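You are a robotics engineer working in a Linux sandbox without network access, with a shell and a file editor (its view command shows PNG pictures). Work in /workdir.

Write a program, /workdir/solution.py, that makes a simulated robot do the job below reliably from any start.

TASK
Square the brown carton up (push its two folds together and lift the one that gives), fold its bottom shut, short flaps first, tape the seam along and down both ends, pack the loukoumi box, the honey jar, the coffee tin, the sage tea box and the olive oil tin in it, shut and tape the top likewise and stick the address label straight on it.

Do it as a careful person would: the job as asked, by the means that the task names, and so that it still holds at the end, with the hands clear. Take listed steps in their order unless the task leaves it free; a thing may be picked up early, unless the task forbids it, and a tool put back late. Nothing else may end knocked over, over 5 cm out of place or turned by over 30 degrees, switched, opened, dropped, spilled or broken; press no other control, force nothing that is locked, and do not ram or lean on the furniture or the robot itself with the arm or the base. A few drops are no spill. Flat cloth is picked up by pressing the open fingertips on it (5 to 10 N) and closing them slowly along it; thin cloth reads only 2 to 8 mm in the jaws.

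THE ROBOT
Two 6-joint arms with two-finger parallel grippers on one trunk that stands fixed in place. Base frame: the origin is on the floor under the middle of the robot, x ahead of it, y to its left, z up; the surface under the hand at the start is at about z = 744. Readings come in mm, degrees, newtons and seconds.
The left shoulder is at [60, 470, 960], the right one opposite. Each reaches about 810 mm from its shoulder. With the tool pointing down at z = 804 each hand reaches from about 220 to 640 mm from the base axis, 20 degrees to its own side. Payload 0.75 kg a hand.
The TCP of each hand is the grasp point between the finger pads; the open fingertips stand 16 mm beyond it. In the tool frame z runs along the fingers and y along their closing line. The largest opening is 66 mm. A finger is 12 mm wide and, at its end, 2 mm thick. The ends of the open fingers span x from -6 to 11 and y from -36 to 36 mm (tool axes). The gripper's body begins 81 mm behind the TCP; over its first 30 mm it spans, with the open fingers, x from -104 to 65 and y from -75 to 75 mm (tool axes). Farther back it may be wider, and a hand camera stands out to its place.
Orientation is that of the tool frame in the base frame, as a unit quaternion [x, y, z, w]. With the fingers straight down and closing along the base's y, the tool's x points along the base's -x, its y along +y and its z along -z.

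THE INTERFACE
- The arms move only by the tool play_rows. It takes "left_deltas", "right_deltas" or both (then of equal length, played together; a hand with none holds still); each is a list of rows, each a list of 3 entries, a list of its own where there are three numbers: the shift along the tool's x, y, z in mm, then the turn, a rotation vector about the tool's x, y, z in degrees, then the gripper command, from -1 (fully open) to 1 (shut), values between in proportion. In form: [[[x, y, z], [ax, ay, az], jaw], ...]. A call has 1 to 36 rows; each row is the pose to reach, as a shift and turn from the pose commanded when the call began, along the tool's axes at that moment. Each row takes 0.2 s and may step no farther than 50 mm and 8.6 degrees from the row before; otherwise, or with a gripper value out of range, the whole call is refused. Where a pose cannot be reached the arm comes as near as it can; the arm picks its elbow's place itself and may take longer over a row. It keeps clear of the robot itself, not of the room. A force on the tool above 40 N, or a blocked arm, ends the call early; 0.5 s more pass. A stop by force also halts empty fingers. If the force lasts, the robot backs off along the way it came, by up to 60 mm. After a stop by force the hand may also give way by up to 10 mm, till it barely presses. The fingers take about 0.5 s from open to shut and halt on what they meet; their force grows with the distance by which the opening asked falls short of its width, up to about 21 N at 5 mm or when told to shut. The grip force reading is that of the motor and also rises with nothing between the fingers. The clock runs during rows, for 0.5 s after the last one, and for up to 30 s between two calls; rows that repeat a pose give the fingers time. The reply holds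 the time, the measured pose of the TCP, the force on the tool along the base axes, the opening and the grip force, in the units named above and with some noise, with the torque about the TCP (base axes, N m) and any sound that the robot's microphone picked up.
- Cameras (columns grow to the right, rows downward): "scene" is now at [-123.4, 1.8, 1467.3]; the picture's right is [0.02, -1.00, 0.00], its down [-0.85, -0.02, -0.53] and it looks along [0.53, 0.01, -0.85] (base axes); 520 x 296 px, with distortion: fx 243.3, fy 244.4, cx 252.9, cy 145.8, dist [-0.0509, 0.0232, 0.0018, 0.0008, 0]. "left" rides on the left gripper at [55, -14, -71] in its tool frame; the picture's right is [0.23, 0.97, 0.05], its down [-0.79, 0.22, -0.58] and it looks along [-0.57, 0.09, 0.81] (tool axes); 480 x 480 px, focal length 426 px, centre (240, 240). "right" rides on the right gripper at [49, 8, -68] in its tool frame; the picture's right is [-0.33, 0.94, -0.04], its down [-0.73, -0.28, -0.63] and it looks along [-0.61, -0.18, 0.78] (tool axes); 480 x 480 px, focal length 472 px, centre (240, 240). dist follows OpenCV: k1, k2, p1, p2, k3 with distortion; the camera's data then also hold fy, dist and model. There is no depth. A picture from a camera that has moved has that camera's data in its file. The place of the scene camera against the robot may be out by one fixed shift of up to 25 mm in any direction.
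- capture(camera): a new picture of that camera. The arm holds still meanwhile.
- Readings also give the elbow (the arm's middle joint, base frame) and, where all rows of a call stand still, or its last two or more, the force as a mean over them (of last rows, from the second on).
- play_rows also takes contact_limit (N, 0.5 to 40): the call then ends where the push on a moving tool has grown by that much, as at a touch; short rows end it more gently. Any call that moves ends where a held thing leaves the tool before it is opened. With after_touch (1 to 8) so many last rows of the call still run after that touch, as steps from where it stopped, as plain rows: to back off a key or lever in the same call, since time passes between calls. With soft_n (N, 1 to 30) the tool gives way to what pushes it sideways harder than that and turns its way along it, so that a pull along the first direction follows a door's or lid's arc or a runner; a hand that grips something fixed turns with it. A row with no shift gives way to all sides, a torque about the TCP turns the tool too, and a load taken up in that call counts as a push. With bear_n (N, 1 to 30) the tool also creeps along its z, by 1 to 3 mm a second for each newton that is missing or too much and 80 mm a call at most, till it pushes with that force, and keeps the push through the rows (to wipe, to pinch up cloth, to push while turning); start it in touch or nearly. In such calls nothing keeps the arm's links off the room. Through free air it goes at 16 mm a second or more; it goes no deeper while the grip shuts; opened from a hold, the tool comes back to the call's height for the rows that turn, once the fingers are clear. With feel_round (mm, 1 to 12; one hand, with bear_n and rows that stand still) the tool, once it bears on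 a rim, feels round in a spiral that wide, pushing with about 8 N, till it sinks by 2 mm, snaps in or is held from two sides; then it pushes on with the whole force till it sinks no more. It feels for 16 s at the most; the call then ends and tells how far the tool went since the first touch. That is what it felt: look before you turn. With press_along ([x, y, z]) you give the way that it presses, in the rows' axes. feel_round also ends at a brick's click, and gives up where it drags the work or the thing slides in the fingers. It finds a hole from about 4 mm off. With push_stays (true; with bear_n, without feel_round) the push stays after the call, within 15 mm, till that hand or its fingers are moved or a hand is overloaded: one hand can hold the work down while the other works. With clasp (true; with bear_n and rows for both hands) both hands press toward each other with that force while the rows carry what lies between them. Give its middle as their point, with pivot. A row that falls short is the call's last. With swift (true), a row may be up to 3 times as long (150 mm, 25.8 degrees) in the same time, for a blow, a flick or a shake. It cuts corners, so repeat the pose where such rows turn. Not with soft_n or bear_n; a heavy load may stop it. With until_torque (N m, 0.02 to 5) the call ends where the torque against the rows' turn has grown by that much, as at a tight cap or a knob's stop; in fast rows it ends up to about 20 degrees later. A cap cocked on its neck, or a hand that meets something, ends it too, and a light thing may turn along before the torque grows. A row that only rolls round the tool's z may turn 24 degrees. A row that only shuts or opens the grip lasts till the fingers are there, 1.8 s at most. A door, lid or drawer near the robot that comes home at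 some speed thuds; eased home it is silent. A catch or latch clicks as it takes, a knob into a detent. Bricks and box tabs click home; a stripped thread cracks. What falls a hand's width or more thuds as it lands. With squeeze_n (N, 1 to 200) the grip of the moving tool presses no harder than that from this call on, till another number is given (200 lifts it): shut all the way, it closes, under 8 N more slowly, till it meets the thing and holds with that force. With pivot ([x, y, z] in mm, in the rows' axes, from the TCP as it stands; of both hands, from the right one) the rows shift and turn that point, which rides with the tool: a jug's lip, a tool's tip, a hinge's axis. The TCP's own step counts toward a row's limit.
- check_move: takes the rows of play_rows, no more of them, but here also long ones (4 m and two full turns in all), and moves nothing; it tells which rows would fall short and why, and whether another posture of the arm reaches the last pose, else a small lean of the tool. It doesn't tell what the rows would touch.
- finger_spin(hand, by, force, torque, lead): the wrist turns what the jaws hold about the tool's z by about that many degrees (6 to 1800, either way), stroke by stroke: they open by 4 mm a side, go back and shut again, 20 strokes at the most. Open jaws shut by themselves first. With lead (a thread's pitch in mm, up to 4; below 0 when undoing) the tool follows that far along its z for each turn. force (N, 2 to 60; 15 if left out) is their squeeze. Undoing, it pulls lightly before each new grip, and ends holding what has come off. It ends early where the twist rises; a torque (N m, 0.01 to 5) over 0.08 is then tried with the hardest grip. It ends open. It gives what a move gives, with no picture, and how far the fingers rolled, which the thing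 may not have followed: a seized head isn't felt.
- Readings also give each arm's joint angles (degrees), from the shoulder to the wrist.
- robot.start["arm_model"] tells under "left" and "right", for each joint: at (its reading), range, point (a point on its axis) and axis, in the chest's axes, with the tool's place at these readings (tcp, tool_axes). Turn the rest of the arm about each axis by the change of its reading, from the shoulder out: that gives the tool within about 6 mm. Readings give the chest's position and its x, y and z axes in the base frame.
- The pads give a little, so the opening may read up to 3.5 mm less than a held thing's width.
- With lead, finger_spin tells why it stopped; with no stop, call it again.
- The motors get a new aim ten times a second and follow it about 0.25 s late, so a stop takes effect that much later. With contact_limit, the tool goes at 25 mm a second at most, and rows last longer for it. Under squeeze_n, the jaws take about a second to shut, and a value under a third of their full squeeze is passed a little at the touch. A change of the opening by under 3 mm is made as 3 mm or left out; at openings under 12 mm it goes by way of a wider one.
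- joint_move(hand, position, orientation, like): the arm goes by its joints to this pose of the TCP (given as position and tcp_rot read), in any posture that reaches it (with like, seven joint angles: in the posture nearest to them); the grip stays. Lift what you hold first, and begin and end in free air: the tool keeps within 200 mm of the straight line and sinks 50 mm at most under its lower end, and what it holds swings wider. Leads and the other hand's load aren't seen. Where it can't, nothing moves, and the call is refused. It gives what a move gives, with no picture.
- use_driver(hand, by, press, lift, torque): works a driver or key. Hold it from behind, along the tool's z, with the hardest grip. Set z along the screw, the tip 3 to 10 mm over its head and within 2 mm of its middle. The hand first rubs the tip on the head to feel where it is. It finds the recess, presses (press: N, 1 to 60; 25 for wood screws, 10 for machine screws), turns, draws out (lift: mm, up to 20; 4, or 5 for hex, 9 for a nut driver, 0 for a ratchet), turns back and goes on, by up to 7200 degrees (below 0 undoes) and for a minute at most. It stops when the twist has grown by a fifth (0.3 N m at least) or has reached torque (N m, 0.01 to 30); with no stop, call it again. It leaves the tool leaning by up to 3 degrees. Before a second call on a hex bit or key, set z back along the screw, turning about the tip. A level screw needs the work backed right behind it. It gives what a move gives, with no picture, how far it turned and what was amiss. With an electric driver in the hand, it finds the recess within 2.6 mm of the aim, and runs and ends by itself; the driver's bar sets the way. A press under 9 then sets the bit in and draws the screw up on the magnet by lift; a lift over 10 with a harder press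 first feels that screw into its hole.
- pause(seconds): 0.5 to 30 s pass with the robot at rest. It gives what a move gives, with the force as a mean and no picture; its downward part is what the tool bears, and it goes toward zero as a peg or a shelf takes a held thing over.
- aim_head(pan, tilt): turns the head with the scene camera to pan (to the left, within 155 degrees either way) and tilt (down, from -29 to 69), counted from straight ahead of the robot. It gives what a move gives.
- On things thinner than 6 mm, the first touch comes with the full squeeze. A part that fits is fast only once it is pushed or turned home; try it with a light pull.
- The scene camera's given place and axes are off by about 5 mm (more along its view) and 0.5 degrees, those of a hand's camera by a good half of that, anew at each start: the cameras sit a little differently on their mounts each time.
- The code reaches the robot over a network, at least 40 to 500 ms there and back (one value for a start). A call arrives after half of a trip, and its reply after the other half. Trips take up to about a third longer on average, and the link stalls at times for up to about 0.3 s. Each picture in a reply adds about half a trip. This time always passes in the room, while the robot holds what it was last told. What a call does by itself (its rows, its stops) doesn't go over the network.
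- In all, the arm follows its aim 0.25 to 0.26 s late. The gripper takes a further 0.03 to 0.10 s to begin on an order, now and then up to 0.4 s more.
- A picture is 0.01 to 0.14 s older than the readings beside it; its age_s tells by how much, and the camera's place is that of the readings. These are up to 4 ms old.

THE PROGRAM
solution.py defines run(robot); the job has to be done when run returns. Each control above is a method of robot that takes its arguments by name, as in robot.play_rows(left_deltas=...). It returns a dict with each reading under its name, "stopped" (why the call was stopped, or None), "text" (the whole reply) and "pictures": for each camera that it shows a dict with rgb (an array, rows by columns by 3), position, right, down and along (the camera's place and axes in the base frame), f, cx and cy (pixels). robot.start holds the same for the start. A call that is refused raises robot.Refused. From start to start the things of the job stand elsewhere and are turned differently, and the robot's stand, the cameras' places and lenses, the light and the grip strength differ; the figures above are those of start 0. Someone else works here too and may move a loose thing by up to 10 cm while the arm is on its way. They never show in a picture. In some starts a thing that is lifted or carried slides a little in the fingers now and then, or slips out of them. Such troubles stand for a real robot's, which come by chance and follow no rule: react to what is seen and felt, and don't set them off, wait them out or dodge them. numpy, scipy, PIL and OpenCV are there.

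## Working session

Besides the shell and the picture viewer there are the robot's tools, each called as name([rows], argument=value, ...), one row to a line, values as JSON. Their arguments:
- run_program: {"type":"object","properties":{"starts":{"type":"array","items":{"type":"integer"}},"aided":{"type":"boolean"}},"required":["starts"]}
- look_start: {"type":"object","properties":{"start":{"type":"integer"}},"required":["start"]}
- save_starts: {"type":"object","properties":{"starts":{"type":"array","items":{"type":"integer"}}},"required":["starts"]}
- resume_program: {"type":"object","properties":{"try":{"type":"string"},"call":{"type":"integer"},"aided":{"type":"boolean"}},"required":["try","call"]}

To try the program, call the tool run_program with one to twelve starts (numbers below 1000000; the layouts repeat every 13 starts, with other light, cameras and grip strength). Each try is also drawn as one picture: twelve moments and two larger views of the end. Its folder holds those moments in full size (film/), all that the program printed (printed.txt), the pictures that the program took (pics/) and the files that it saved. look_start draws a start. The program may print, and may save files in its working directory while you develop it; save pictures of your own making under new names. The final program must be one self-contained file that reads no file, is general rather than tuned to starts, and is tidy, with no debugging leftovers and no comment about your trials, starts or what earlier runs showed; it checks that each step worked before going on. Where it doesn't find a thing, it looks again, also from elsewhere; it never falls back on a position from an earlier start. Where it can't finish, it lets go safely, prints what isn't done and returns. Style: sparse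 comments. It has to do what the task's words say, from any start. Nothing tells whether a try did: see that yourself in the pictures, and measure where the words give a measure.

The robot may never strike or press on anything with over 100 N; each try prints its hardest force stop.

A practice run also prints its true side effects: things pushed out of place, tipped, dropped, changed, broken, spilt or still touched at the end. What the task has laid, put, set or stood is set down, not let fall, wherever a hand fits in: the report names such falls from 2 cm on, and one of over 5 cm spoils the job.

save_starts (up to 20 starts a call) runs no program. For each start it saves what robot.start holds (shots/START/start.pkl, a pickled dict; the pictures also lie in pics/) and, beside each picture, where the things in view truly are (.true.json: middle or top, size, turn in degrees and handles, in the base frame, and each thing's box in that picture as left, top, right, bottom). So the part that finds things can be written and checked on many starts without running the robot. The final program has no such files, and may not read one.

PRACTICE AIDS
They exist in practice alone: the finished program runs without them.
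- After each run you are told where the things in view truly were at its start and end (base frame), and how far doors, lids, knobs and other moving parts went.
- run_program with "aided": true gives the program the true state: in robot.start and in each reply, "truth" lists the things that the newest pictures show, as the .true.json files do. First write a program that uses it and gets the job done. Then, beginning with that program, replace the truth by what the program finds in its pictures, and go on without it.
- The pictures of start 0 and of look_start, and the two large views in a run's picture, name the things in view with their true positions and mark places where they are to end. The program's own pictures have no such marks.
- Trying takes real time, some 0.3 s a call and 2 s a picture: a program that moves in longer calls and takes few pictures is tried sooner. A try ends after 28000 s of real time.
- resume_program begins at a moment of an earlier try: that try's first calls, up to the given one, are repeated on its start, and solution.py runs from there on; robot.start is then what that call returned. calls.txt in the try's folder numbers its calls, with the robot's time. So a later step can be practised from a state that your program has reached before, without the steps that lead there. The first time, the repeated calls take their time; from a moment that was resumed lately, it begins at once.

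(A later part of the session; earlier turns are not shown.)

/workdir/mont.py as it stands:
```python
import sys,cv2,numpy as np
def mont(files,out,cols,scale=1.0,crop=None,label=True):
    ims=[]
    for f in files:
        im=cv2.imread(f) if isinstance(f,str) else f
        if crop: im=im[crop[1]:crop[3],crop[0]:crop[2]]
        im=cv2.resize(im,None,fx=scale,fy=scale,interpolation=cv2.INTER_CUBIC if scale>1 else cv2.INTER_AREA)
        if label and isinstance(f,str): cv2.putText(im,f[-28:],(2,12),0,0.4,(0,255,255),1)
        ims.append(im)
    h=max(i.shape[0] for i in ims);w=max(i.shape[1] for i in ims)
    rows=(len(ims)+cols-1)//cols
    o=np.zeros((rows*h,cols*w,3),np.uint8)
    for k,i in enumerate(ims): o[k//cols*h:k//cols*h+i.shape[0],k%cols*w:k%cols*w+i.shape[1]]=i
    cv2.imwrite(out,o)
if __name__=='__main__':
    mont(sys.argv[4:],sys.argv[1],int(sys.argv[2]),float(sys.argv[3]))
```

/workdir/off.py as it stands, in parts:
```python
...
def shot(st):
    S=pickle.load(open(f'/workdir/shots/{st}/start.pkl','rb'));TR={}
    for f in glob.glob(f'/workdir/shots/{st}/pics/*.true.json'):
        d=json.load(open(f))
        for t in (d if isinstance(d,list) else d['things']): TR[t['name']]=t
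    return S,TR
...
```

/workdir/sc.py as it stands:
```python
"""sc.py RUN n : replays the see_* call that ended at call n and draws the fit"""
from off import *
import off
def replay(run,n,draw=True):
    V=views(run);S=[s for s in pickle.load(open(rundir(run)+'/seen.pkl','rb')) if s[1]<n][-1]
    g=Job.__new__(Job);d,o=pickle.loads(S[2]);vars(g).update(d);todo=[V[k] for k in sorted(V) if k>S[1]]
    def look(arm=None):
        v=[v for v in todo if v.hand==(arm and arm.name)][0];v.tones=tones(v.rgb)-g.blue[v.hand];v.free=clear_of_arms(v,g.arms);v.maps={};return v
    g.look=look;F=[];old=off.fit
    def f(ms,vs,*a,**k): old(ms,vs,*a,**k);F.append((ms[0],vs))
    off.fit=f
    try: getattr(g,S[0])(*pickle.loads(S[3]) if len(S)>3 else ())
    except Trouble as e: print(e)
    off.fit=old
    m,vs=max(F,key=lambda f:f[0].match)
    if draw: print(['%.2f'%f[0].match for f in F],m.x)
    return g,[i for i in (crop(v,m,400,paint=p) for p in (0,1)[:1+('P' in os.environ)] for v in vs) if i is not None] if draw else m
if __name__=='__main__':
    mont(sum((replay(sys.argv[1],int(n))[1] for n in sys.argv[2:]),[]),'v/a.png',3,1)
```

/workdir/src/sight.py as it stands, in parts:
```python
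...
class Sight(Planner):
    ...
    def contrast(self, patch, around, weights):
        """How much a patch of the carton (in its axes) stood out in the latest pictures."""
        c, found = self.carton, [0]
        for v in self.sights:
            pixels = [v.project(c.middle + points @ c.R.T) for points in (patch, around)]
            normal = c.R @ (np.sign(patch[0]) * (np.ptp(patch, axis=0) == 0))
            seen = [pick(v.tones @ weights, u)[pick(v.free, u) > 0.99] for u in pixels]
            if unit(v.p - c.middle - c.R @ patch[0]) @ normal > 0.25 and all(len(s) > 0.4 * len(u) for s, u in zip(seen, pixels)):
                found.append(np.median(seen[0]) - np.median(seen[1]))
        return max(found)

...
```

run_program(starts=[20,22,23,13], aided=true)

```text
start 20: the program ran to its end; ended at 733 s after 267 calls; force stops 0; side effects: none; picture: runs/093_start20/film.png
truly, at the start (base frame, mm): loukoumi box middle [457.0, -18.0, 758.0], turned -104.0 degrees; brown carton inside top [324.0, -199.0, 824.0], turned -94.0 degrees; honey jar middle [342.0, 134.0, 773.0], turned -47.0 degrees; coffee tin middle [450.0, 245.0, 779.0], turned -13.0 degrees; sage tea box middle [356.0, 223.0, 776.0], turned 66.0 degrees; olive oil tin middle [518.0, 182.0, 779.0], turned -124.0 degrees; address label middle [563.0, 23.0, 816.0], turned -103.0 degrees; brown carton left wall middle [371.0, -162.0, 749.0], turned to 2.0 degrees (shut 90.0, open 0.0); brown carton left bottom flap middle [284.0, -156.0, 749.0], turned to 0.0 degrees (shut 90.0, open 0.0); brown carton front bottom flap middle [277.0, -195.0, 742.0], turned to 0.0 degrees (shut 90.0, open 0.0); brown carton left top flap middle [459.0, -169.0, 749.0], turned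 to 0.0 degrees (shut 90.0, open 0.0); brown carton front top flap middle [460.0, -209.0, 742.0], turned to 0.0 degrees (shut 90.0, open 0.0); brown carton back wall middle [356.0, -362.0, 752.0], turned to 178.0 degrees (shut 90.0, open 0.0); brown carton back bottom flap middle [265.0, -355.0, 752.0], turned to 0.0 degrees (shut 90.0, open 0.0); label feeder middle [588.0, 18.0, 778.0], turned -103.0 degrees; brown carton back top flap middle [448.0, -369.0, 752.0], turned to 0.0 degrees (shut 90.0, open 0.0)
truly, at the end (base frame, mm): brown carton middle [361.0, -230.0, 742.0], turned 86.0 degrees; loukoumi box middle [457.0, -18.0, 758.0], turned -104.0 degrees; honey jar middle [342.0, 134.0, 773.0], turned -47.0 degrees; coffee tin middle [450.0, 245.0, 779.0], turned -13.0 degrees; sage tea box middle [356.0, 223.0, 776.0], turned 66.0 degrees; olive oil tin middle [518.0, 182.0, 779.0], turned -124.0 degrees; address label middle [563.0, 23.0, 816.0], turned -103.0 degrees; brown carton left wall middle [352.0, -350.0, 824.0], turned to 89.3 degrees (shut 90.0, open 0.0); brown carton right wall middle [371.0, -107.0, 824.0], turned to 89.3 degrees (shut 90.0, open 0.0); brown carton left top flap middle [265.0, -344.0, 824.0], turned to 0.0 degrees (shut 90.0, open 0.0); brown carton right top flap middle [284.0, -101.0, 824.0], turned to 0.1 degrees (shut 90.0, open 0.0); brown carton back wall middle [361.0, -228.0, 906.0], turned to 90.7 degrees (shut 90.0, open 0.0); brown carton back bottom flap middle [412.0, -232.0, 865.0], turned to 90.2 degrees (shut 90.0, open 0.0); brown carton back top flap middle [270.0, -221.0, 906.0], turned to 0.3 degrees (shut 90.0, open 0.0); brown carton front bottom flap middle [412.0, -234.0, 783.0], turned to 90.2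 degrees (shut 90.0, open 0.0); red tape gun middle [346.0, -623.0, 769.0], turned 28.0 degrees
truly, parts that move: brown carton left wall turns from 90 (shut) to 0 (open) degrees: 2 at the start, 2 to 99 on the way, 89.3 at the end; brown carton left bottom flap turns from 90 (shut) to 0 (open) degrees: 0 at the start, 0 to 120.1 on the way, 89.9 at the end; brown carton front bottom flap turns from 90 (shut) to 0 (open) degrees: 0 at the start, -4.7 to 90.3 on the way, 90.2 at the end; brown carton left top flap turns from 90 (shut) to 0 (open) degrees: 0 at the start, 0 to 0 on the way, 0 at the end; brown carton front top flap turns from 90 (shut) to 0 (open) degrees: 0 at the start, -3.2 to 5.2 on the way, 0.1 at the end; brown carton back wall turns from 90 (shut) to 0 (open) degrees: 178 at the start, 81 to 178 on the way, 90.7 at the end; brown carton back bottom flap turns from 90 (shut) to 0 (open) degrees: 0 at the start, -11.5 to 90.3 on the way, 90.2 at the end; brown carton back top flap turns from 90 (shut) to 0 (open) degrees: 0 at the start, 0 to 7.5 on the way, 0.3 at the end

start 22: the program ran to its end; ended at 854 s after 342 calls; force stops 3, the hardest at 56 N; side effects: none; picture: runs/093_start22/film.png
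truly, at the start (base frame, mm): brown carton middle [413.0, -163.0, 732.0], turned -124.0 degrees; loukoumi box middle [318.0, 124.0, 748.0], turned -92.0 degrees; brown carton inside top [375.0, -139.0, 814.0], turned -124.0 degrees; honey jar middle [311.0, 305.0, 764.0], turned -83.0 degrees; coffee tin middle [536.0, 244.0, 764.0], turned 155.0 degrees; sage tea box middle [414.0, 277.0, 767.0], turned 136.0 degrees; olive oil tin middle [404.0, 88.0, 764.0], turned -55.0 degrees; address label middle [573.0, 97.0, 805.0], turned -100.0 degrees; brown carton left bottom flap middle [362.0, -81.0, 739.0], turned to 0.0 degrees (shut 90.0, open 0.0); brown carton front bottom flap middle [336.0, -113.0, 732.0], turned to 0.0 degrees (shut 90.0, open 0.0); brown carton left wall middle [435.0, -130.0, 739.0], turned to 2.0 degrees (shut 90.0, open 0.0); brown carton back bottom flap middle [248.0, -246.0, 742.0], turned to 0.0 degrees (shut 90.0, open 0.0); brown carton back wall middle [324.0, -296.0, 742.0], turned to 178.0 degrees (shut 90.0, open 0.0); brown carton left top flap middle [508.0, -178.0, 739.0], turned to 0.0 degrees (shut 90.0, open 0.0); brown carton front top flap middle [489.0, -214.0, 732.0], turned to 0.0 degrees (shut 90.0, open 0.0); label feeder middle [599.0, 92.0, 768.0], turned -100.0 degrees
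truly, at the end (base frame, mm): brown carton middle [414.0, -151.0, 732.0], turned 89.0 degrees; loukoumi box middle [318.0, 124.0, 748.0], turned -92.0 degrees; honey jar middle [311.0, 305.0, 764.0], turned -83.0 degrees; coffee tin middle [536.0, 244.0, 764.0], turned 155.0 degrees; sage tea box middle [414.0, 277.0, 767.0], turned 136.0 degrees; olive oil tin middle [403.0, 89.0, 764.0], turned -54.0 degrees; address label middle [573.0, 97.0, 805.0], turned -100.0 degrees; brown carton left wall middle [411.0, -272.0, 814.0], turned to 89.8 degrees (shut 90.0, open 0.0); brown carton right wall middle [417.0, -29.0, 814.0], turned to 89.8 degrees (shut 90.0, open 0.0); brown carton left bottom flap middle [459.0, -233.0, 814.0], turned to 90.0 degrees (shut 90.0, open 0.0); brown carton left top flap middle [323.0, -270.0, 814.0], turned to 0.0 degrees (shut 90.0, open 0.0); brown carton right top flap middle [329.0, -27.0, 814.0], turned to 0.1 degrees (shut 90.0, open 0.0); brown carton back wall middle [414.0, -150.0, 896.0], turned to 90.2 degrees (shut 90.0, open 0.0); brown carton back bottom flap middle [464.0, -152.0, 855.0], turned to 90.3 degrees (shut 90.0, open 0.0); brown carton back top flap middle [322.0, -148.0, 896.0], turned to -0.6 degrees (shut 90.0, open 0.0); label feeder middle [599.0, 92.0, 768.0], turned -100.0 degrees
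truly, parts that move: brown carton left bottom flap turns from 90 (shut) to 0 (open) degrees: 0 at the start, 0 to 116.5 on the way, 90 at the end; brown carton front bottom flap turns from 90 (shut) to 0 (open) degrees: 0 at the start, -4.2 to 90.3 on the way, 90.3 at the end; brown carton left wall turns from 90 (shut) to 0 (open) degrees: 2 at the start, 2 to 105.2 on the way, 89.8 at the end; brown carton back bottom flap turns from 90 (shut) to 0 (open) degrees: 0 at the start, -13 to 90.3 on the way, 90.3 at the end; brown carton back wall turns from 90 (shut) to 0 (open) degrees: 178 at the start, 74.8 to 178 on the way, 90.2 at the end; brown carton left top flap turns from 90 (shut) to 0 (open) degrees: 0 at the start, 0 to 0 on the way, 0 at the end; brown carton front top flap turns from 90 (shut) to 0 (open) degrees: 0 at the start, 0 to 6.2 on the way, 0.6 at the end; brown carton back top flap turns from 90 (shut) to 0 (open) degrees: 0 at the start, -1.5 to 1.9 on the way, -0.6 at the end

start 23: the program ran to its end; ended at 359 s after 135 calls; force stops 0; side effects: none; picture: runs/093_start23/film.png
truly, at the start (base frame, mm): brown carton middle [498.0, -147.0, 745.0], turned -95.0 degrees; loukoumi box middle [347.0, 160.0, 761.0], turned 122.0 degrees; brown carton inside top [454.0, -143.0, 827.0], turned -95.0 degrees; honey jar middle [489.0, 50.0, 773.0], turned -56.0 degrees; coffee tin middle [473.0, 127.0, 780.0], turned 110.0 degrees; sage tea box middle [418.0, 274.0, 780.0], turned 180.0 degrees; olive oil tin middle [611.0, 225.0, 780.0], turned -10.0 degrees; address label middle [663.0, 130.0, 818.0], turned -106.0 degrees; brown carton front bottom flap middle [407.0, -139.0, 745.0], turned to 0.0 degrees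 (shut 90.0, open 0.0); brown carton left bottom flap middle [415.0, -100.0, 752.0], turned to 0.0 degrees (shut 90.0, open 0.0); brown carton left wall middle [502.0, -107.0, 752.0], turned to 2.0 degrees (shut 90.0, open 0.0); brown carton back bottom flap middle [393.0, -299.0, 754.0], turned to 0.0 degrees (shut 90.0, open 0.0); brown carton back wall middle [484.0, -307.0, 754.0], turned to 178.0 degrees (shut 90.0, open 0.0); wind shield middle [416.0, 777.0, 791.0], turned -26.0 degrees; notched rail middle [383.0, 711.0, 777.0], turned -26.0 degrees; notched rail middle [399.0, 744.0, 777.0], turned -26.0 degrees
truly, at the end (base frame, mm): brown carton middle [437.0, -104.0, 745.0], turned -88.0 degrees; loukoumi box middle [347.0, 160.0, 761.0], turned 122.0 degrees; brown carton inside top [392.0, -105.0, 827.0], turned -88.0 degrees; honey jar middle [502.0, 51.0, 773.0], turned -59.0 degrees; coffee tin middle [473.0, 127.0, 780.0], turned 110.0 degrees; sage tea box middle [418.0, 274.0, 780.0], turned 180.0 degrees; olive oil tin middle [611.0, 225.0, 780.0], turned -10.0 degrees; address label middle [663.0, 130.0, 818.0], turned -106.0 degrees; brown carton left wall middle [435.0, -62.0, 766.0], turned to 12.2 degrees (shut 90.0, open 0.0); brown carton left bottom flap middle [348.0, -64.0, 766.0], turned to 0.1 degrees (shut 90.0, open 0.0); brown carton right wall middle [442.0, -302.0, 762.0], turned to 12.2 degrees (shut 90.0, open 0.0); brown carton left top flap middle [523.0, -59.0, 766.0], turned to 0.1 degrees (shut 90.0, open 0.0); brown carton right bottom flap middle [355.0, -305.0, 762.0], turned to -0.0 degrees (shut 90.0, open 0.0); brown carton back wall middle [441.0, -260.0, 783.0], turned to 167.8 degrees (shut 90.0, open 0.0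); brown carton front bottom flap middle [345.0, -106.0, 745.0], turned to 0.1 degrees (shut 90.0, open 0.0); brown carton back bottom flap middle [350.0, -263.0, 783.0], turned to 0.0 degrees (shut 90.0, open 0.0)
truly, parts that move: brown carton front bottom flap turns from 90 (shut) to 0 (open) degrees: 0 at the start, 0 to 0.1 on the way, 0.1 at the end; brown carton left bottom flap turns from 90 (shut) to 0 (open) degrees: 0 at the start, 0 to 0.1 on the way, 0.1 at the end; brown carton left wall turns from 90 (shut) to 0 (open) degrees: 2 at the start, 2 to 37.9 on the way, 12.2 at the end; brown carton back bottom flap turns from 90 (shut) to 0 (open) degrees: 0 at the start, 0 to 0 on the way, 0 at the end; brown carton back wall turns from 90 (shut) to 0 (open) degrees: 178 at the start, 142.1 to 178 on the way, 167.8 at the end; brown carton left top flap turns from 90 (shut) to 0 (open) degrees: 0 at the start, 0 to 0.1 on the way, 0.1 at the end; brown carton front top flap turns from 90 (shut) to 0 (open) degrees: 0 at the start, 0 to 0 on the way, 0 at the end; brown carton back top flap turns from 90 (shut) to 0 (open) degrees: 0 at the start, 0 to 0 on the way, 0 at the end

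start 13: the program ran to its end; ended at 750 s after 279 calls; force stops 0; side effects: none; picture: runs/093_start13/film.png
truly, at the start (base frame, mm): brown carton middle [462.0, -140.0, 746.0], turned -81.0 degrees; loukoumi box middle [358.0, 102.0, 761.0], turned 27.0 degrees; brown carton inside top [418.0, -147.0, 828.0], turned -81.0 degrees; honey jar middle [561.0, 271.0, 775.0], turned -93.0 degrees; coffee tin middle [426.0, 236.0, 782.0], turned 5.0 degrees; sage tea box middle [335.0, 230.0, 779.0], turned -167.0 degrees; olive oil tin middle [671.0, 144.0, 782.0], turned -80.0 degrees; address label middle [486.0, 102.0, 819.0], turned -76.0 degrees; brown carton left bottom flap middle [370.0, -115.0, 753.0], turned to 0.0 degrees (shut 90.0, open 0.0); brown carton front bottom flap middle [372.0, -155.0, 746.0], turned to 0.0 degrees (shut 90.0, open 0.0); label feeder middle [511.0, 108.0, 782.0], turned -76.0 degrees; brown carton left wall middle [456.0, -101.0, 753.0], turned to 2.0 degrees (shut 90.0, open 0.0); brown carton back bottom flap middle [398.0, -313.0, 756.0], turned to 0.0 degrees (shut 90.0, open 0.0); brown carton left top flap middle [542.0, -87.0, 753.0], turned to 0.0 degrees (shut 90.0, open 0.0); brown carton back wall middle [488.0, -298.0, 756.0], turned to 178.0 degrees (shut 90.0, open 0.0); brown carton front top flap middle [552.0, -126.0, 746.0], turned to 0.0 degrees (shut 90.0, open 0.0)
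truly, at the end (base frame, mm): brown carton middle [438.0, -146.0, 746.0], turned 88.0 degrees; loukoumi box middle [358.0, 102.0, 761.0], turned 27.0 degrees; honey jar middle [561.0, 271.0, 775.0], turned -93.0 degrees; coffee tin middle [426.0, 236.0, 782.0], turned 5.0 degrees; sage tea box middle [335.0, 230.0, 779.0], turned -167.0 degrees; olive oil tin middle [671.0, 144.0, 782.0], turned -80.0 degrees; address label middle [486.0, 102.0, 819.0], turned -76.0 degrees; brown carton left wall middle [435.0, -268.0, 828.0], turned to 89.7 degrees (shut 90.0, open 0.0); brown carton right wall middle [442.0, -24.0, 828.0], turned to 89.7 degrees (shut 90.0, open 0.0); brown carton left top flap middle [348.0, -265.0, 828.0], turned to -0.0 degrees (shut 90.0, open 0.0); brown carton right top flap middle [355.0, -22.0, 828.0], turned to -0.0 degrees (shut 90.0, open 0.0); label feeder middle [511.0, 108.0, 782.0], turned -76.0 degrees; brown carton back wall middle [439.0, -146.0, 910.0], turned to 90.3 degrees (shut 90.0, open 0.0); brown carton back bottom flap middle [489.0, -147.0, 869.0], turned to 90.2 degrees (shut 90.0, open 0.0); brown carton back top flap middle [347.0, -143.0, 909.0], turned to 0.5 degrees (shut 90.0, open 0.0); brown carton front bottom flap middle [489.0, -148.0, 787.0], turned to 90.2 degrees (shut 90.0, open 0.0)
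truly, parts that move: brown carton left bottom flap turns from 90 (shut) to 0 (open) degrees: 0 at the start, 0 to 116.6 on the way, 90 at the end; brown carton front bottom flap turns from 90 (shut) to 0 (open) degrees: 0 at the start, -2.5 to 90.3 on the way, 90.2 at the end; brown carton left wall turns from 90 (shut) to 0 (open) degrees: 2 at the start, 2 to 105.6 on the way, 89.7 at the end; brown carton back bottom flap turns from 90 (shut) to 0 (open) degrees: 0 at the start, -2.9 to 90.3 on the way, 90.2 at the end; brown carton left top flap turns from 90 (shut) to 0 (open) degrees: 0 at the start, 0 to 0 on the way, -0 at the end; brown carton back wall turns from 90 (shut) to 0 (open) degrees: 178 at the start, 74.4 to 178 on the way, 90.3 at the end; brown carton front top flap turns from 90 (shut) to 0 (open) degrees: 0 at the start, 0 to 5.7 on the way, 0.4 at the end; brown carton back top flap turns from 90 (shut) to 0 (open) degrees: 0 at the start, 0 to 0.8 on the way, 0.5 at the end
```

```bash
cd /workdir; cat > sm <<'E'
#!/bin/bash
# short summary of all starts of a run
for d in /workdir/runs/$1_start*; do s=${d##*start}; echo "--- $s (layout $((s%13)))"; /workdir/lg $1:$s | grep -e TROUBLE -e FAIL -e '== .* end' -e 'thud' -e 'dbg lost' -e '== .* seek' -e 'dbg label' | cut -c1-${2:-140} | uniq | head -${3:-14}; done
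E
chmod +x sm; ./sm 093
```

```text
--- 13 (layout 0)
 dbg lost honey jar 53 585 274 0 566 268 779
 dbg lost honey jar 58 567 269 0 585 274 779
 dbg lost olive oil tin 76 668 138 87 675 141 785
 dbg lost honey jar 65 574 271 0 567 269 779
 dbg lost honey jar 50 583 274 0 567 269 779
== 259 seek red tape gun 771s
279 TROUBLE at_best_spot there is no room to work on the carton
FAIL best_place > expect <run_path>.Trouble: there is no room to work on the carton
--- 20 (layout 7)
 dbg lost red tape gun 77 363 -606 35 360 -616 773
267 TROUBLE at_best_spot there is no room to work on the carton
FAIL best_place > expect <run_path>.Trouble: there is no room to work on the carton
--- 22 (layout 9)
78 TROUBLE unfold the arm was stopped in row 9 (right hand): the force on the tool passed its limit at 47 N (the readings are from after the
100 TROUBLE unfold the arm was stopped in row 9 (right hand): the force on the tool passed its limit at 45 N (the readings are from after th
123 TROUBLE unfold the arm was stopped in row 4 (right hand): the force on the tool passed its limit at 56 N (the readings are from after th
 dbg lost olive oil tin 75 404 88 133 408 88 765
342 TROUBLE at_best_spot there is no room to work on the carton
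FAIL best_place > expect <run_path>.Trouble: there is no room to work on the carton
--- 23 (layout 10)
 dbg lost address label 15 779 401 -157 662 131 819
66 TROUBLE see_carton the carton is not as expected
85 TROUBLE see_carton the carton is not as expected
110 TROUBLE see_carton the carton is not as expected
134 TROUBLE see_carton the carton is not as expected
FAIL attempt > square_up > unfold > see_carton > expect <run_path>.Trouble: the carton is not as expected
```

```bash
cd /workdir && ./lg 093:22 | sed -n '/square_up/,/let_go/p' | grep -v pic | tail -22 | head -0; ./lg 093:22 | awk '/unfold/{f=1} f&&n++<30' | grep -v pic | cut -c1-150; echo; ./lg 093:23 | awk '/square_up/{f=1} f&&n++<42' | grep -v pic | cut -c1-150
```

```text
== 73 unfold 168s
 chose l 1 of 6 score -3.0 gap 8.5 tilt 46 toward -109 [36 53 65 53 59 -101]
74 l p [448 16 849] e [0.3 -2.8 2.9] [-0.4 -0.3 -0 ] q [42 51 54 25 69 -72] F [-12 10 1] w 16.0
 chose r 0 of 20 score -2.8 gap 16.9 tilt 35 toward 71 [27 1 130 49 32 7]
75 r p [306 -398 846] e [0.6 -0.7 0.5] [-0.2 -0.2 0.3] q [-7 -1 150 51 41 -38] F [2 0 4] w 16.3
 dbg still 95 307 1 -1 0
77 l p [447 19 773] e [-1.4 0.6 -0.7] [-0 -0.1 -0.1] q [42 57 57 27 61 -76] F [0 -1 3] w 2.0
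77 r p [303 -398 774] e [-2 -0.8 0.8] [-0.2 0.2 0.1] q [-7 18 151 76 34 -69] F [-6 0 4] w 10.4
78 !! stopped in row 9 (right hand): the force on the tool passed its limit at 47 N (the readings are from after the stop); the commanded pose is now 
78 l p [449 17 752] e [2.9 4.5 0.3] [0.2 0.5 0.6] q [42 60 55 28 60 -76] F [-2 2 3] w 1.9
78 r p [307 -398 753] e [-1.1 -9.4 1.9] [0.5 0.2 -1.4] q [-7 24 150 84 34 -78] F [-0 -1 5] w 9.9
78 TROUBLE unfold the arm was stopped in row 9 (right hand): the force on the tool passed its limit at 47 N (the readings are from after the stop)
78 PRINT Once more, as the arm was stopped in row 9 (right hand): the force on the tool passed its limit at 47 N (the readings are from after the stop
== 78 let_go 178s
79 l p [449 17 752] e [-0 -0.1 0.1] [0 -0 -0.1] q [42 60 55 28 60 -76] F [-12 10 5] w 1.9
80 l p [449 17 752] e [-0 -0.4 0.2] [0.2 0.3 -0.2] q [42 61 54 28 61 -76] F [-12 12 5] w 13.8
81 l p [457 33 829] e [2.9 0 2.5] [-0.2 -0.3 0 ] q [40 51 56 26 67 -74] F [14 -11 -4] w 13.8
82 r p [307 -399 752] e [0.2 -0.1 -0.2] [0.1 0.1 -0.4] q [-7 24 150 85 34 -78] F [-10 -6 23] w 9.7
83 r p [308 -396 756] e [1.8 2.9 2.8] [1.1 -0.3 -0.4] q [-7 24 150 85 35 -78] F [-11 -0 28] w 19.6
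84 r p [307 -398 795] e [0.1 0.6 0.7] [0.2 -0.2 -0.1] q [-7 12 152 70 35 -60] F [5 -0 -7] w 21.8
 chose l 0 of 1 score -0.8 gap 167.4 tilt 0 toward -180 [-2 -17 111 0 85 -2]
85 l p [333 482 1042] e [2.8 1.6 2.5] [0.2 -0.3 -0.1] q [-2 -16 111 0 87 2] F [8 0 2] w 65.6
 chose r 0 of 1 score -0.8 gap 172.2 tilt 0 toward -180 [-2 -17 113 0 84 -2]
86 r p [329 -479 1041] e [-0.6 0.6 1.1] [0.2 -0.3 -0.1] q [1 -17 113 -7 84 -0] F [-0 -1 -6] w 66.0
 chose l 11 of 270 score -3.8 gap 33.2 tilt 74 toward -74 [50 9 108 -71 -25 -127]
87 l p [523 265 1063] e [2 -0.4 -3.2] [0.1 0.2 0.2] q [29 -0 109 -43 21 -73] F [-7 3 -1] w 65.6
88 l p [356 2 1053] e [2.3 -0.2 -3.6] [0.3 0.2 0.4] q [49 10 107 -71 -23 -124] F [-5 5 1] w 65.6
 chose r 6 of 270 score -1.7 gap 40.0 tilt 77 toward 57 [-23 -20 143 84 75 65]

== 61 square_up 123s
== 61 drag 125s
 chose r 0 of 12 score -0.8 gap 23.8 tilt 0 toward 3 [34 32 88 0 60 31]
62 r p [490 -226 834] e [-0.9 0.4 0.2] [-0 0.1 0.6] q [29 36 81 3 63 32] F [-9 -4 2] w 66.0
 dbg still 57 257 2 0 0
 dbg lost address label 15 779 401 -157 662 131 819
64 r p [447 -205 835] e [0.3 -0.1 0.9] [-0.3 -0.1 -0.2] q [34 31 89 2 59 35] F [0 0 -7] w 66.0
 chose r 0 of 1 score -0.5 gap 167.3 tilt 0 toward -180 [-2 -17 111 0 85 -2]
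65 r p [331 -480 1040] e [0.7 -0.3 0 ] [-0.2 -0.2 0.1] q [-3 -17 112 2 84 1] F [8 -1 2] w 66.0
66 TROUBLE see_carton the carton is not as expected
 C 66 (451 -207 751) y-93 t0 o2 H[0 0 0 0] 0.32/306 0.32/294 err (-1 0 0) y-1.8 o0 H[nan nan 0 nan]
66 PRINT Once more, as the carton is not as expected.
== 66 let_go 138s
67 l p [329 482 1040] e [-0.5 2.4 0.1] [0.4 -0.1 -0.1] q [-3 -17 112 2 84 -3] F [8 0 3] w 66.0
68 r p [330 -481 1040] e [-0.4 -0.7 0.2] [-0.2 -0.2 0.1] q [-3 -17 112 2 84 1] F [9 -0 1] w 66.0
 chose l 24 of 270 score -8.6 gap 64.8 tilt 42 toward -13 [65 28 50 -33 75 -82]
69 l p [409 13 1108] e [-0 -1.9 0.7] [-0.1 -0.1 -0.6] q [62 26 52 -29 75 -80] F [-4 9 -3] w 66.0
70 l p [394 -9 1109] e [-1.4 -2.9 0.4] [-0.1 0.1 -0.5] q [65 28 50 -30 75 -82] F [-7 13 -6] w 66.0
 chose r 6 of 270 score -1.7 gap 36.2 tilt 74 toward 55 [-21 -14 134 83 70 72]
72 r p [402 -402 1063] e [1.3 -1.1 -0.8] [0.3 0.1 -0.2] q [-22 -14 134 85 70 75] F [0 -2 4] w 66.0
 chose l 0 of 1 score -0.8 gap 168.9 tilt 0 toward -180 [-2 -17 112 0 85 -2]
74 l p [342 472 1045] e [-1.1 -0.1 1.4] [-0 -0.2 -0 ] q [-1 -16 110 1 84 -6] F [7 -1 2] w 66.0
75 l p [329 480 1041] e [-0.9 0.5 0.9] [-0 0.1 0.2] q [-3 -17 112 3 85 -3] F [8 0 1] w 66.0
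 chose r 0 of 1 score -0.8 gap 26.9 tilt 0 toward -180 [-2 -17 111 0 85 -2]
76 r p [329 -480 1040] e [-0.5 0.4 0.2] [0.1 0.2 -0.1] q [-3 -17 112 3 85 1] F [0 -0 3] w 66.0
 C 77 (451 -207 751) y-91 t0 o2 H[0 0 0 0] 0.58/637 0.58/632 err (0 0 0) y-0.0 o0 H[nan 0 0 nan]
== 77 square_up 161s
== 77 unfold 162s
 chose l 0 of 6 score -2.3 gap 10.6 tilt 46 toward -91 [41 47 84 68 37 -104]
78 l p [424 9 858] e [-1.9 -0.9 1.6] [-0.4 0.1 -0.1] q [45 41 70 25 52 -57] F [-9 8 1] w 16.1
 chose r 1 of 20 score -3.7 gap 12.5 tilt 35 toward 71 [18 6 120 45 40 6]
79 r p [410 -432 857] e [-0.8 -0.3 1.6] [-0.3 -0.2 0.1] q [-14 11 127 51 49 -25] F [2 -0 4] w 16.1
 dbg still 47 268 2 0 -1
81 l p [424 11 782] e [-1.9 0.8 -1.4] [0.2 0.4 -0 ] q [45 48 72 28 44 -62] F [1 -0 4] w 2.1
81 r p [409 -432 781] e [-1.6 -0.7 -1.7] [-0.1 0.5 -0.2] q [-14 24 128 62 41 -40] F [-4 1 4] w 10.1
82 l p [430 6 762] e [5 1.9 1.3] [-0.2 -0.5 0.4] q [45 51 70 29 42 -62] F [-9 10 5] w 2.3
```

```bash
cd /workdir && ./lg 093:23 | awk '/^82 l/{f=1} f&&n++<14' | grep -v pic | cut -c1-150;./lg 093:23 | grep found; P=1 python3 sc.py 093:23 66 85
```

```text
82 l p [430 6 762] e [5 1.9 1.3] [-0.2 -0.5 0.4] q [45 51 70 29 42 -62] F [-9 10 5] w 2.3
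82 r p [413 -423 761] e [1.7 -0.9 0.9] [-0 -0.2 -0.1] q [-12 28 127 67 38 -46] F [5 -2 -4] w 10.1
83 l p [430 4 762] e [4.6 -0.1 1.2] [-0 -0.2 0.3] q [45 52 69 28 43 -62] F [1 5 4] w 2.1
83 r p [411 -390 854] e [-0.4 -1.6 0.8] [0.2 0.2 -0.3] q [-6 11 128 55 45 -22] F [0 -4 -7] w 9.6
85 TROUBLE see_carton the carton is not as expected
 C 85 (451 -190 797) y-91 t0 o38 H[0 0 0 0] 0.36/210 0.34/214 err (0 1 0) y0.9 o1 H[0 0 0 0]
86 l p [430 15 844] e [4.4 -0.7 2.6] [-0 -0.4 0.3] q [44 42 71 25 50 -58] F [2 -1 -8] w 40.6
86 r p [406 -438 842] e [-0.1 -0.3 0.6] [0 0.2 -0 ] q [-15 13 128 52 48 -29] F [0 1 -6] w 39.8
87 l p [429 16 861] e [3 -0.4 3.1] [-0.4 -0.5 0.3] q [44 40 71 25 52 -58] F [2 -1 -6] w 40.6
87 r p [405 -439 858] e [-0.1 -0 0.2] [-0 0.2 -0.1] q [-15 11 127 50 50 -26] F [0 1 -8] w 39.8
87 PRINT Once more, as the carton is not as expected.
== 87 let_go 197s
 found 7 off -1 1 1 worst 0 1 1 C (-1 0 0) y-0.2 o0 H[0 0 0 0]
the carton is not as expected
['0.32', '0.15', '0.32', '0.11', '0.06', '0.30', '0.20', '0.31', '0.12'] [2.  0.9 1.2 0.  2.1 0.6 0.1 0.3 0. ]
the carton is not as expected
['0.36', '0.17', '0.34', '0.16', '0.07', '0.05', '0.13', '0.08', '0.00'] [-1.2 -3.5 -1.1  0.  41.8  0.3  0.1  0.1 -0.3]
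```

View /workdir/v/a.png

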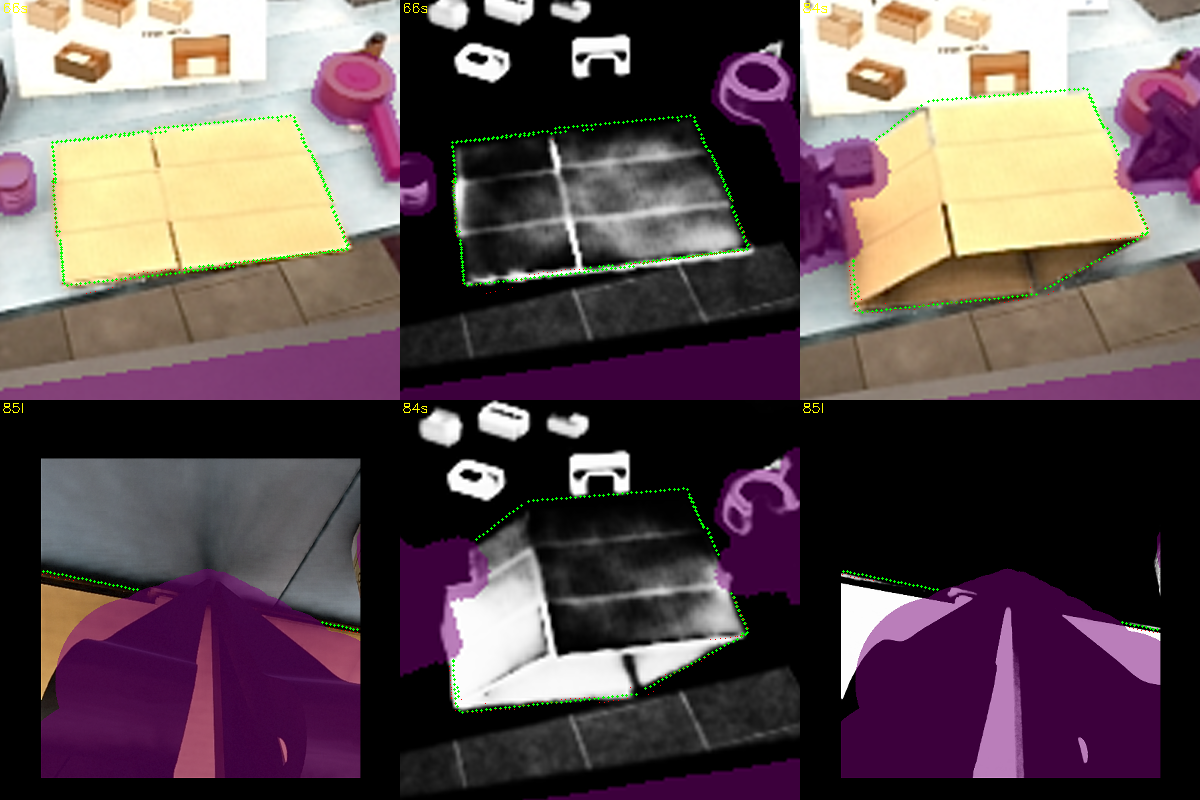

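save_starts(starts=[100,101,102,103,104,105,106,107,108,109,110,111,112,113,114,115,116,117,118,23])

```text
shots/100: start.pkl, pics/000_scene.true.json, pics/000_right.true.json, pics/000_left.true.json
shots/101: start.pkl, pics/000_scene.true.json, pics/000_right.true.json, pics/000_left.true.json
shots/102: start.pkl, pics/000_scene.true.json, pics/000_right.true.json, pics/000_left.true.json
shots/103: start.pkl, pics/000_scene.true.json, pics/000_right.true.json, pics/000_left.true.json
shots/104: start.pkl, pics/000_scene.true.json, pics/000_right.true.json, pics/000_left.true.json
shots/105: start.pkl, pics/000_scene.true.json, pics/000_right.true.json, pics/000_left.true.json
shots/106: start.pkl, pics/000_scene.true.json, pics/000_right.true.json, pics/000_left.true.json
shots/107: start.pkl, pics/000_scene.true.json, pics/000_right.true.json, pics/000_left.true.json
shots/108: start.pkl, pics/000_scene.true.json, pics/000_right.true.json, pics/000_left.true.json
shots/109: start.pkl, pics/000_scene.true.json, pics/000_right.true.json, pics/000_left.true.json
shots/110: start.pkl, pics/000_scene.true.json, pics/000_right.true.json, pics/000_left.true.json
shots/111: start.pkl, pics/000_scene.true.json, pics/000_right.true.json, pics/000_left.true.json
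shots/112: start.pkl, pics/000_scene.true.json, pics/000_right.true.json, pics/000_left.true.json
shots/113: start.pkl, pics/000_scene.true.json, pics/000_right.true.json, pics/000_left.true.json
shots/114: start.pkl, pics/000_scene.true.json, pics/000_right.true.json, pics/000_left.true.json
shots/115: start.pkl, pics/000_scene.true.json, pics/000_right.true.json, pics/000_left.true.json
shots/116: start.pkl, pics/000_scene.true.json, pics/000_right.true.json, pics/000_left.true.json
shots/117: start.pkl, pics/000_scene.true.json, pics/000_right.true.json, pics/000_left.true.json
shots/118: start.pkl, pics/000_scene.true.json, pics/000_right.true.json, pics/000_left.true.json
shots/23: start.pkl, pics/000_scene.true.json, pics/000_right.true.json, pics/000_left.true.json
```

save_starts(starts=[119,120,121,122,123,124,125,126,127,128,129,130,131,132,133,134,135,136,137,138])

```text
shots/119: start.pkl, pics/000_scene.true.json, pics/000_right.true.json, pics/000_left.true.json
shots/120: start.pkl, pics/000_scene.true.json, pics/000_right.true.json, pics/000_left.true.json
shots/121: start.pkl, pics/000_scene.true.json, pics/000_right.true.json, pics/000_left.true.json
shots/122: start.pkl, pics/000_scene.true.json, pics/000_right.true.json, pics/000_left.true.json
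shots/123: start.pkl, pics/000_scene.true.json, pics/000_right.true.json, pics/000_left.true.json
shots/124: start.pkl, pics/000_scene.true.json, pics/000_right.true.json, pics/000_left.true.json
shots/125: start.pkl, pics/000_scene.true.json, pics/000_right.true.json, pics/000_left.true.json
shots/126: start.pkl, pics/000_scene.true.json, pics/000_right.true.json, pics/000_left.true.json
shots/127: start.pkl, pics/000_scene.true.json, pics/000_right.true.json, pics/000_left.true.json
shots/128: start.pkl, pics/000_scene.true.json, pics/000_right.true.json, pics/000_left.true.json
shots/129: start.pkl, pics/000_scene.true.json, pics/000_right.true.json, pics/000_left.true.json
shots/130: start.pkl, pics/000_scene.true.json, pics/000_right.true.json, pics/000_left.true.json
shots/131: start.pkl, pics/000_scene.true.json, pics/000_right.true.json, pics/000_left.true.json
shots/132: start.pkl, pics/000_scene.true.json, pics/000_right.true.json, pics/000_left.true.json
shots/133: start.pkl, pics/000_scene.true.json, pics/000_right.true.json, pics/000_left.true.json
shots/134: start.pkl, pics/000_scene.true.json, pics/000_right.true.json, pics/000_left.true.json
shots/135: start.pkl, pics/000_scene.true.json, pics/000_right.true.json, pics/000_left.true.json
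shots/136: start.pkl, pics/000_scene.true.json, pics/000_right.true.json, pics/000_left.true.json
shots/137: start.pkl, pics/000_scene.true.json, pics/000_right.true.json, pics/000_left.true.json
shots/138: start.pkl, pics/000_scene.true.json, pics/000_right.true.json, pics/000_left.true.json
```

save_starts(starts=[139,140,141,142,143,144,145,146,147,148,149,150,151,152,153,154,155,156,157,158])

```text
shots/139: start.pkl, pics/000_scene.true.json, pics/000_right.true.json, pics/000_left.true.json
shots/140: start.pkl, pics/000_scene.true.json, pics/000_right.true.json, pics/000_left.true.json
shots/141: start.pkl, pics/000_scene.true.json, pics/000_right.true.json, pics/000_left.true.json
shots/142: start.pkl, pics/000_scene.true.json, pics/000_right.true.json, pics/000_left.true.json
shots/143: start.pkl, pics/000_scene.true.json, pics/000_right.true.json, pics/000_left.true.json
shots/144: start.pkl, pics/000_scene.true.json, pics/000_right.true.json, pics/000_left.true.json
shots/145: start.pkl, pics/000_scene.true.json, pics/000_right.true.json, pics/000_left.true.json
shots/146: start.pkl, pics/000_scene.true.json, pics/000_right.true.json, pics/000_left.true.json
shots/147: start.pkl, pics/000_scene.true.json, pics/000_right.true.json, pics/000_left.true.json
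shots/148: start.pkl, pics/000_scene.true.json, pics/000_right.true.json, pics/000_left.true.json
shots/149: start.pkl, pics/000_scene.true.json, pics/000_right.true.json, pics/000_left.true.json
shots/150: start.pkl, pics/000_scene.true.json, pics/000_right.true.json, pics/000_left.true.json
shots/151: start.pkl, pics/000_scene.true.json, pics/000_right.true.json, pics/000_left.true.json
shots/152: start.pkl, pics/000_scene.true.json, pics/000_right.true.json, pics/000_left.true.json
shots/153: start.pkl, pics/000_scene.true.json, pics/000_right.true.json, pics/000_left.true.json
shots/154: start.pkl, pics/000_scene.true.json, pics/000_right.true.json, pics/000_left.true.json
shots/155: start.pkl, pics/000_scene.true.json, pics/000_right.true.json, pics/000_left.true.json
shots/156: start.pkl, pics/000_scene.true.json, pics/000_right.true.json, pics/000_left.true.json
shots/157: start.pkl, pics/000_scene.true.json, pics/000_right.true.json, pics/000_left.true.json
shots/158: start.pkl, pics/000_scene.true.json, pics/000_right.true.json, pics/000_left.true.json
```

```bash
cd /workdir && cat > t7.py <<'E'
from off import *
ims=[]
for s in [23]+list(range(100,159)):
    S,T=shot(s);im=np.array(S['pictures']['scene']['rgb'],np.uint8)[40:190,130:450,::-1].copy()
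    cv2.putText(im,str(s),(2,18),0,.7,(0,255,255),2);ims.append((im.mean(),im))
ims=[i for _,i in sorted(ims,key=lambda k:k[0])]
mont(ims[:8]+ims[26:30]+ims[-12:],'v/a.png',4,1)
E
python3 t7.py
```

```text
(no output)
```

View /workdir/v/a.png

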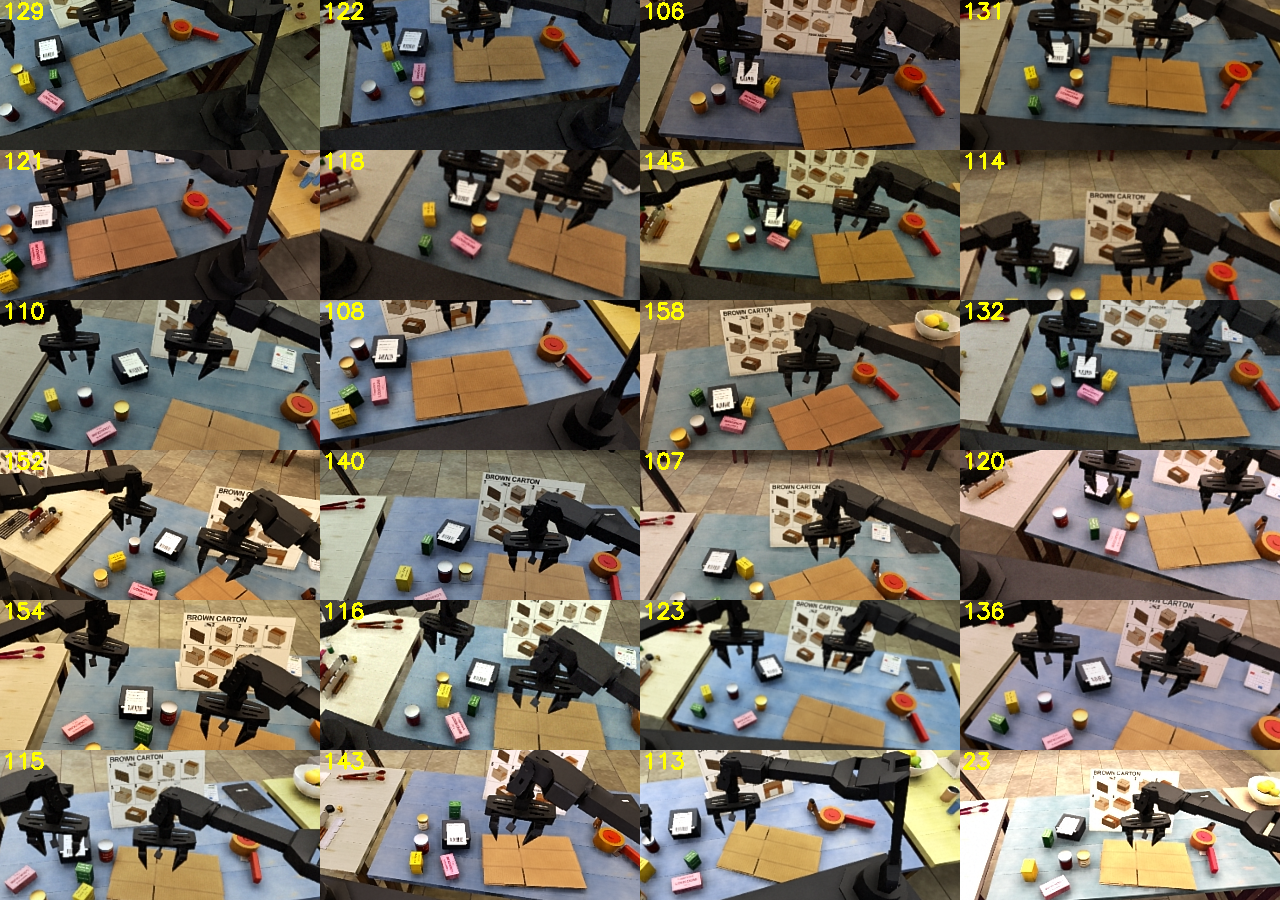

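```bash
cd /workdir && ls && wc -l src/*.py && cat mk mkf sm lg ed.py ph.py e1.py e2.py
```

```text
__pycache__
ba.py
cal
design.py
dry.py
e1.py
e2.py
e3.py
e4.py
e5.py
e6.py
e7.py
e8.py
e9.py
ed.py
f7.py
f8.py
jq.py
layout.py
lc
lg
lq
maps.py
mk
mkcal.py
mkf
mont.py
off.py
old
par
ph.py
pick.py
pics
rmap.py
runs
sc.py
sce.py
sheet.py
shots
sm
solution.py
src
src_092
start0
t.py
t2.py
t3.py
t4.py
t5.py
t6.py
t7.py
v
zoom.py
   157 src/calib.py
    98 src/carton.py
   158 src/dev.py
    96 src/dev0.py
   276 src/fit.py
   213 src/job.py
   141 src/kin.py
   107 src/label.py
   207 src/motion.py
   164 src/pack.py
   236 src/plan.py
    99 src/shut.py
   288 src/sight.py
   110 src/square.py
   124 src/tape.py
   118 src/turn.py
  2592 total
#!/bin/bash
cd /workdir; cat src/{kin,calib,motion,plan,carton,fit,sight,square,turn,pack,shut,tape,label,job,dev}.py ph.py "$@" > solution.py; python3 -m py_compile solution.py
#!/bin/bash
cd /workdir; cat src/{kin,calib,motion,plan,carton,fit,sight,square,turn,pack,shut,tape,label,job}.py | grep -v -e '# DEV' -e '^ *self.spy()' -e '^ *self.debug(' > solution.py; python3 -m py_compile solution.py; wc -l solution.py
#!/bin/bash
# short summary of all starts of a run
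for d in /workdir/runs/$1_start*; do s=${d##*start}; echo "--- $s (layout $((s%13)))"; /workdir/lg $1:$s | grep -e TROUBLE -e FAIL -e '== .* end' -e 'thud' -e 'dbg lost' -e '== .* seek' -e 'dbg label' | cut -c1-${2:-140} | uniq | head -${3:-14}; done
#!/bin/bash
cd /workdir; d=$(python3 -c "from sheet import rundir;print(rundir('${1:-last}'))"); sed -E 's/\. /  /g; s/\.\]/]/g; s/ +/ /g; s/\[ /[/g' $d/log.txt
def sub(f,a,b,n=1):
    s=open('/workdir/src/'+f+'.py').read();assert a in s,(f,a);open('/workdir/src/'+f+'.py','w').write(s.replace(a,b,n))
def put(f,text):
    """replaces the def of that name (method or function)"""
    import re
    s=open('/workdir/src/'+f+'.py').read();text=text.strip('\n')+'\n'
    ind,name=re.match(r'( *)def (\w+)',text).groups()
    m=re.search(rf'^{ind}def {name}\(.*\n(?:\n*{ind} .*\n)*',s,re.M);assert m,name
    open('/workdir/src/'+f+'.py','w').write(s[:m.start()]+text+s[m.end():])
def cut(f,name):
    import re
    s=open('/workdir/src/'+f+'.py').read();m=re.search(rf'^( *)def {name}\(.*\n(?:\n*\1 .*\n)*\n?',s,re.M);open('/workdir/src/'+f+'.py','w').write(s[:m.start()]+s[m.end():])
PH=list(STEPS.values())[1:]+[Job.let_go]
def main(robot):
    g=Job(robot);g.survey()
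    for f in PH: f(g)
    return g
def main(robot):
    g=restore(robot,'091_start2',499)
    for f in PH[5:]: f(g)
    return g
```

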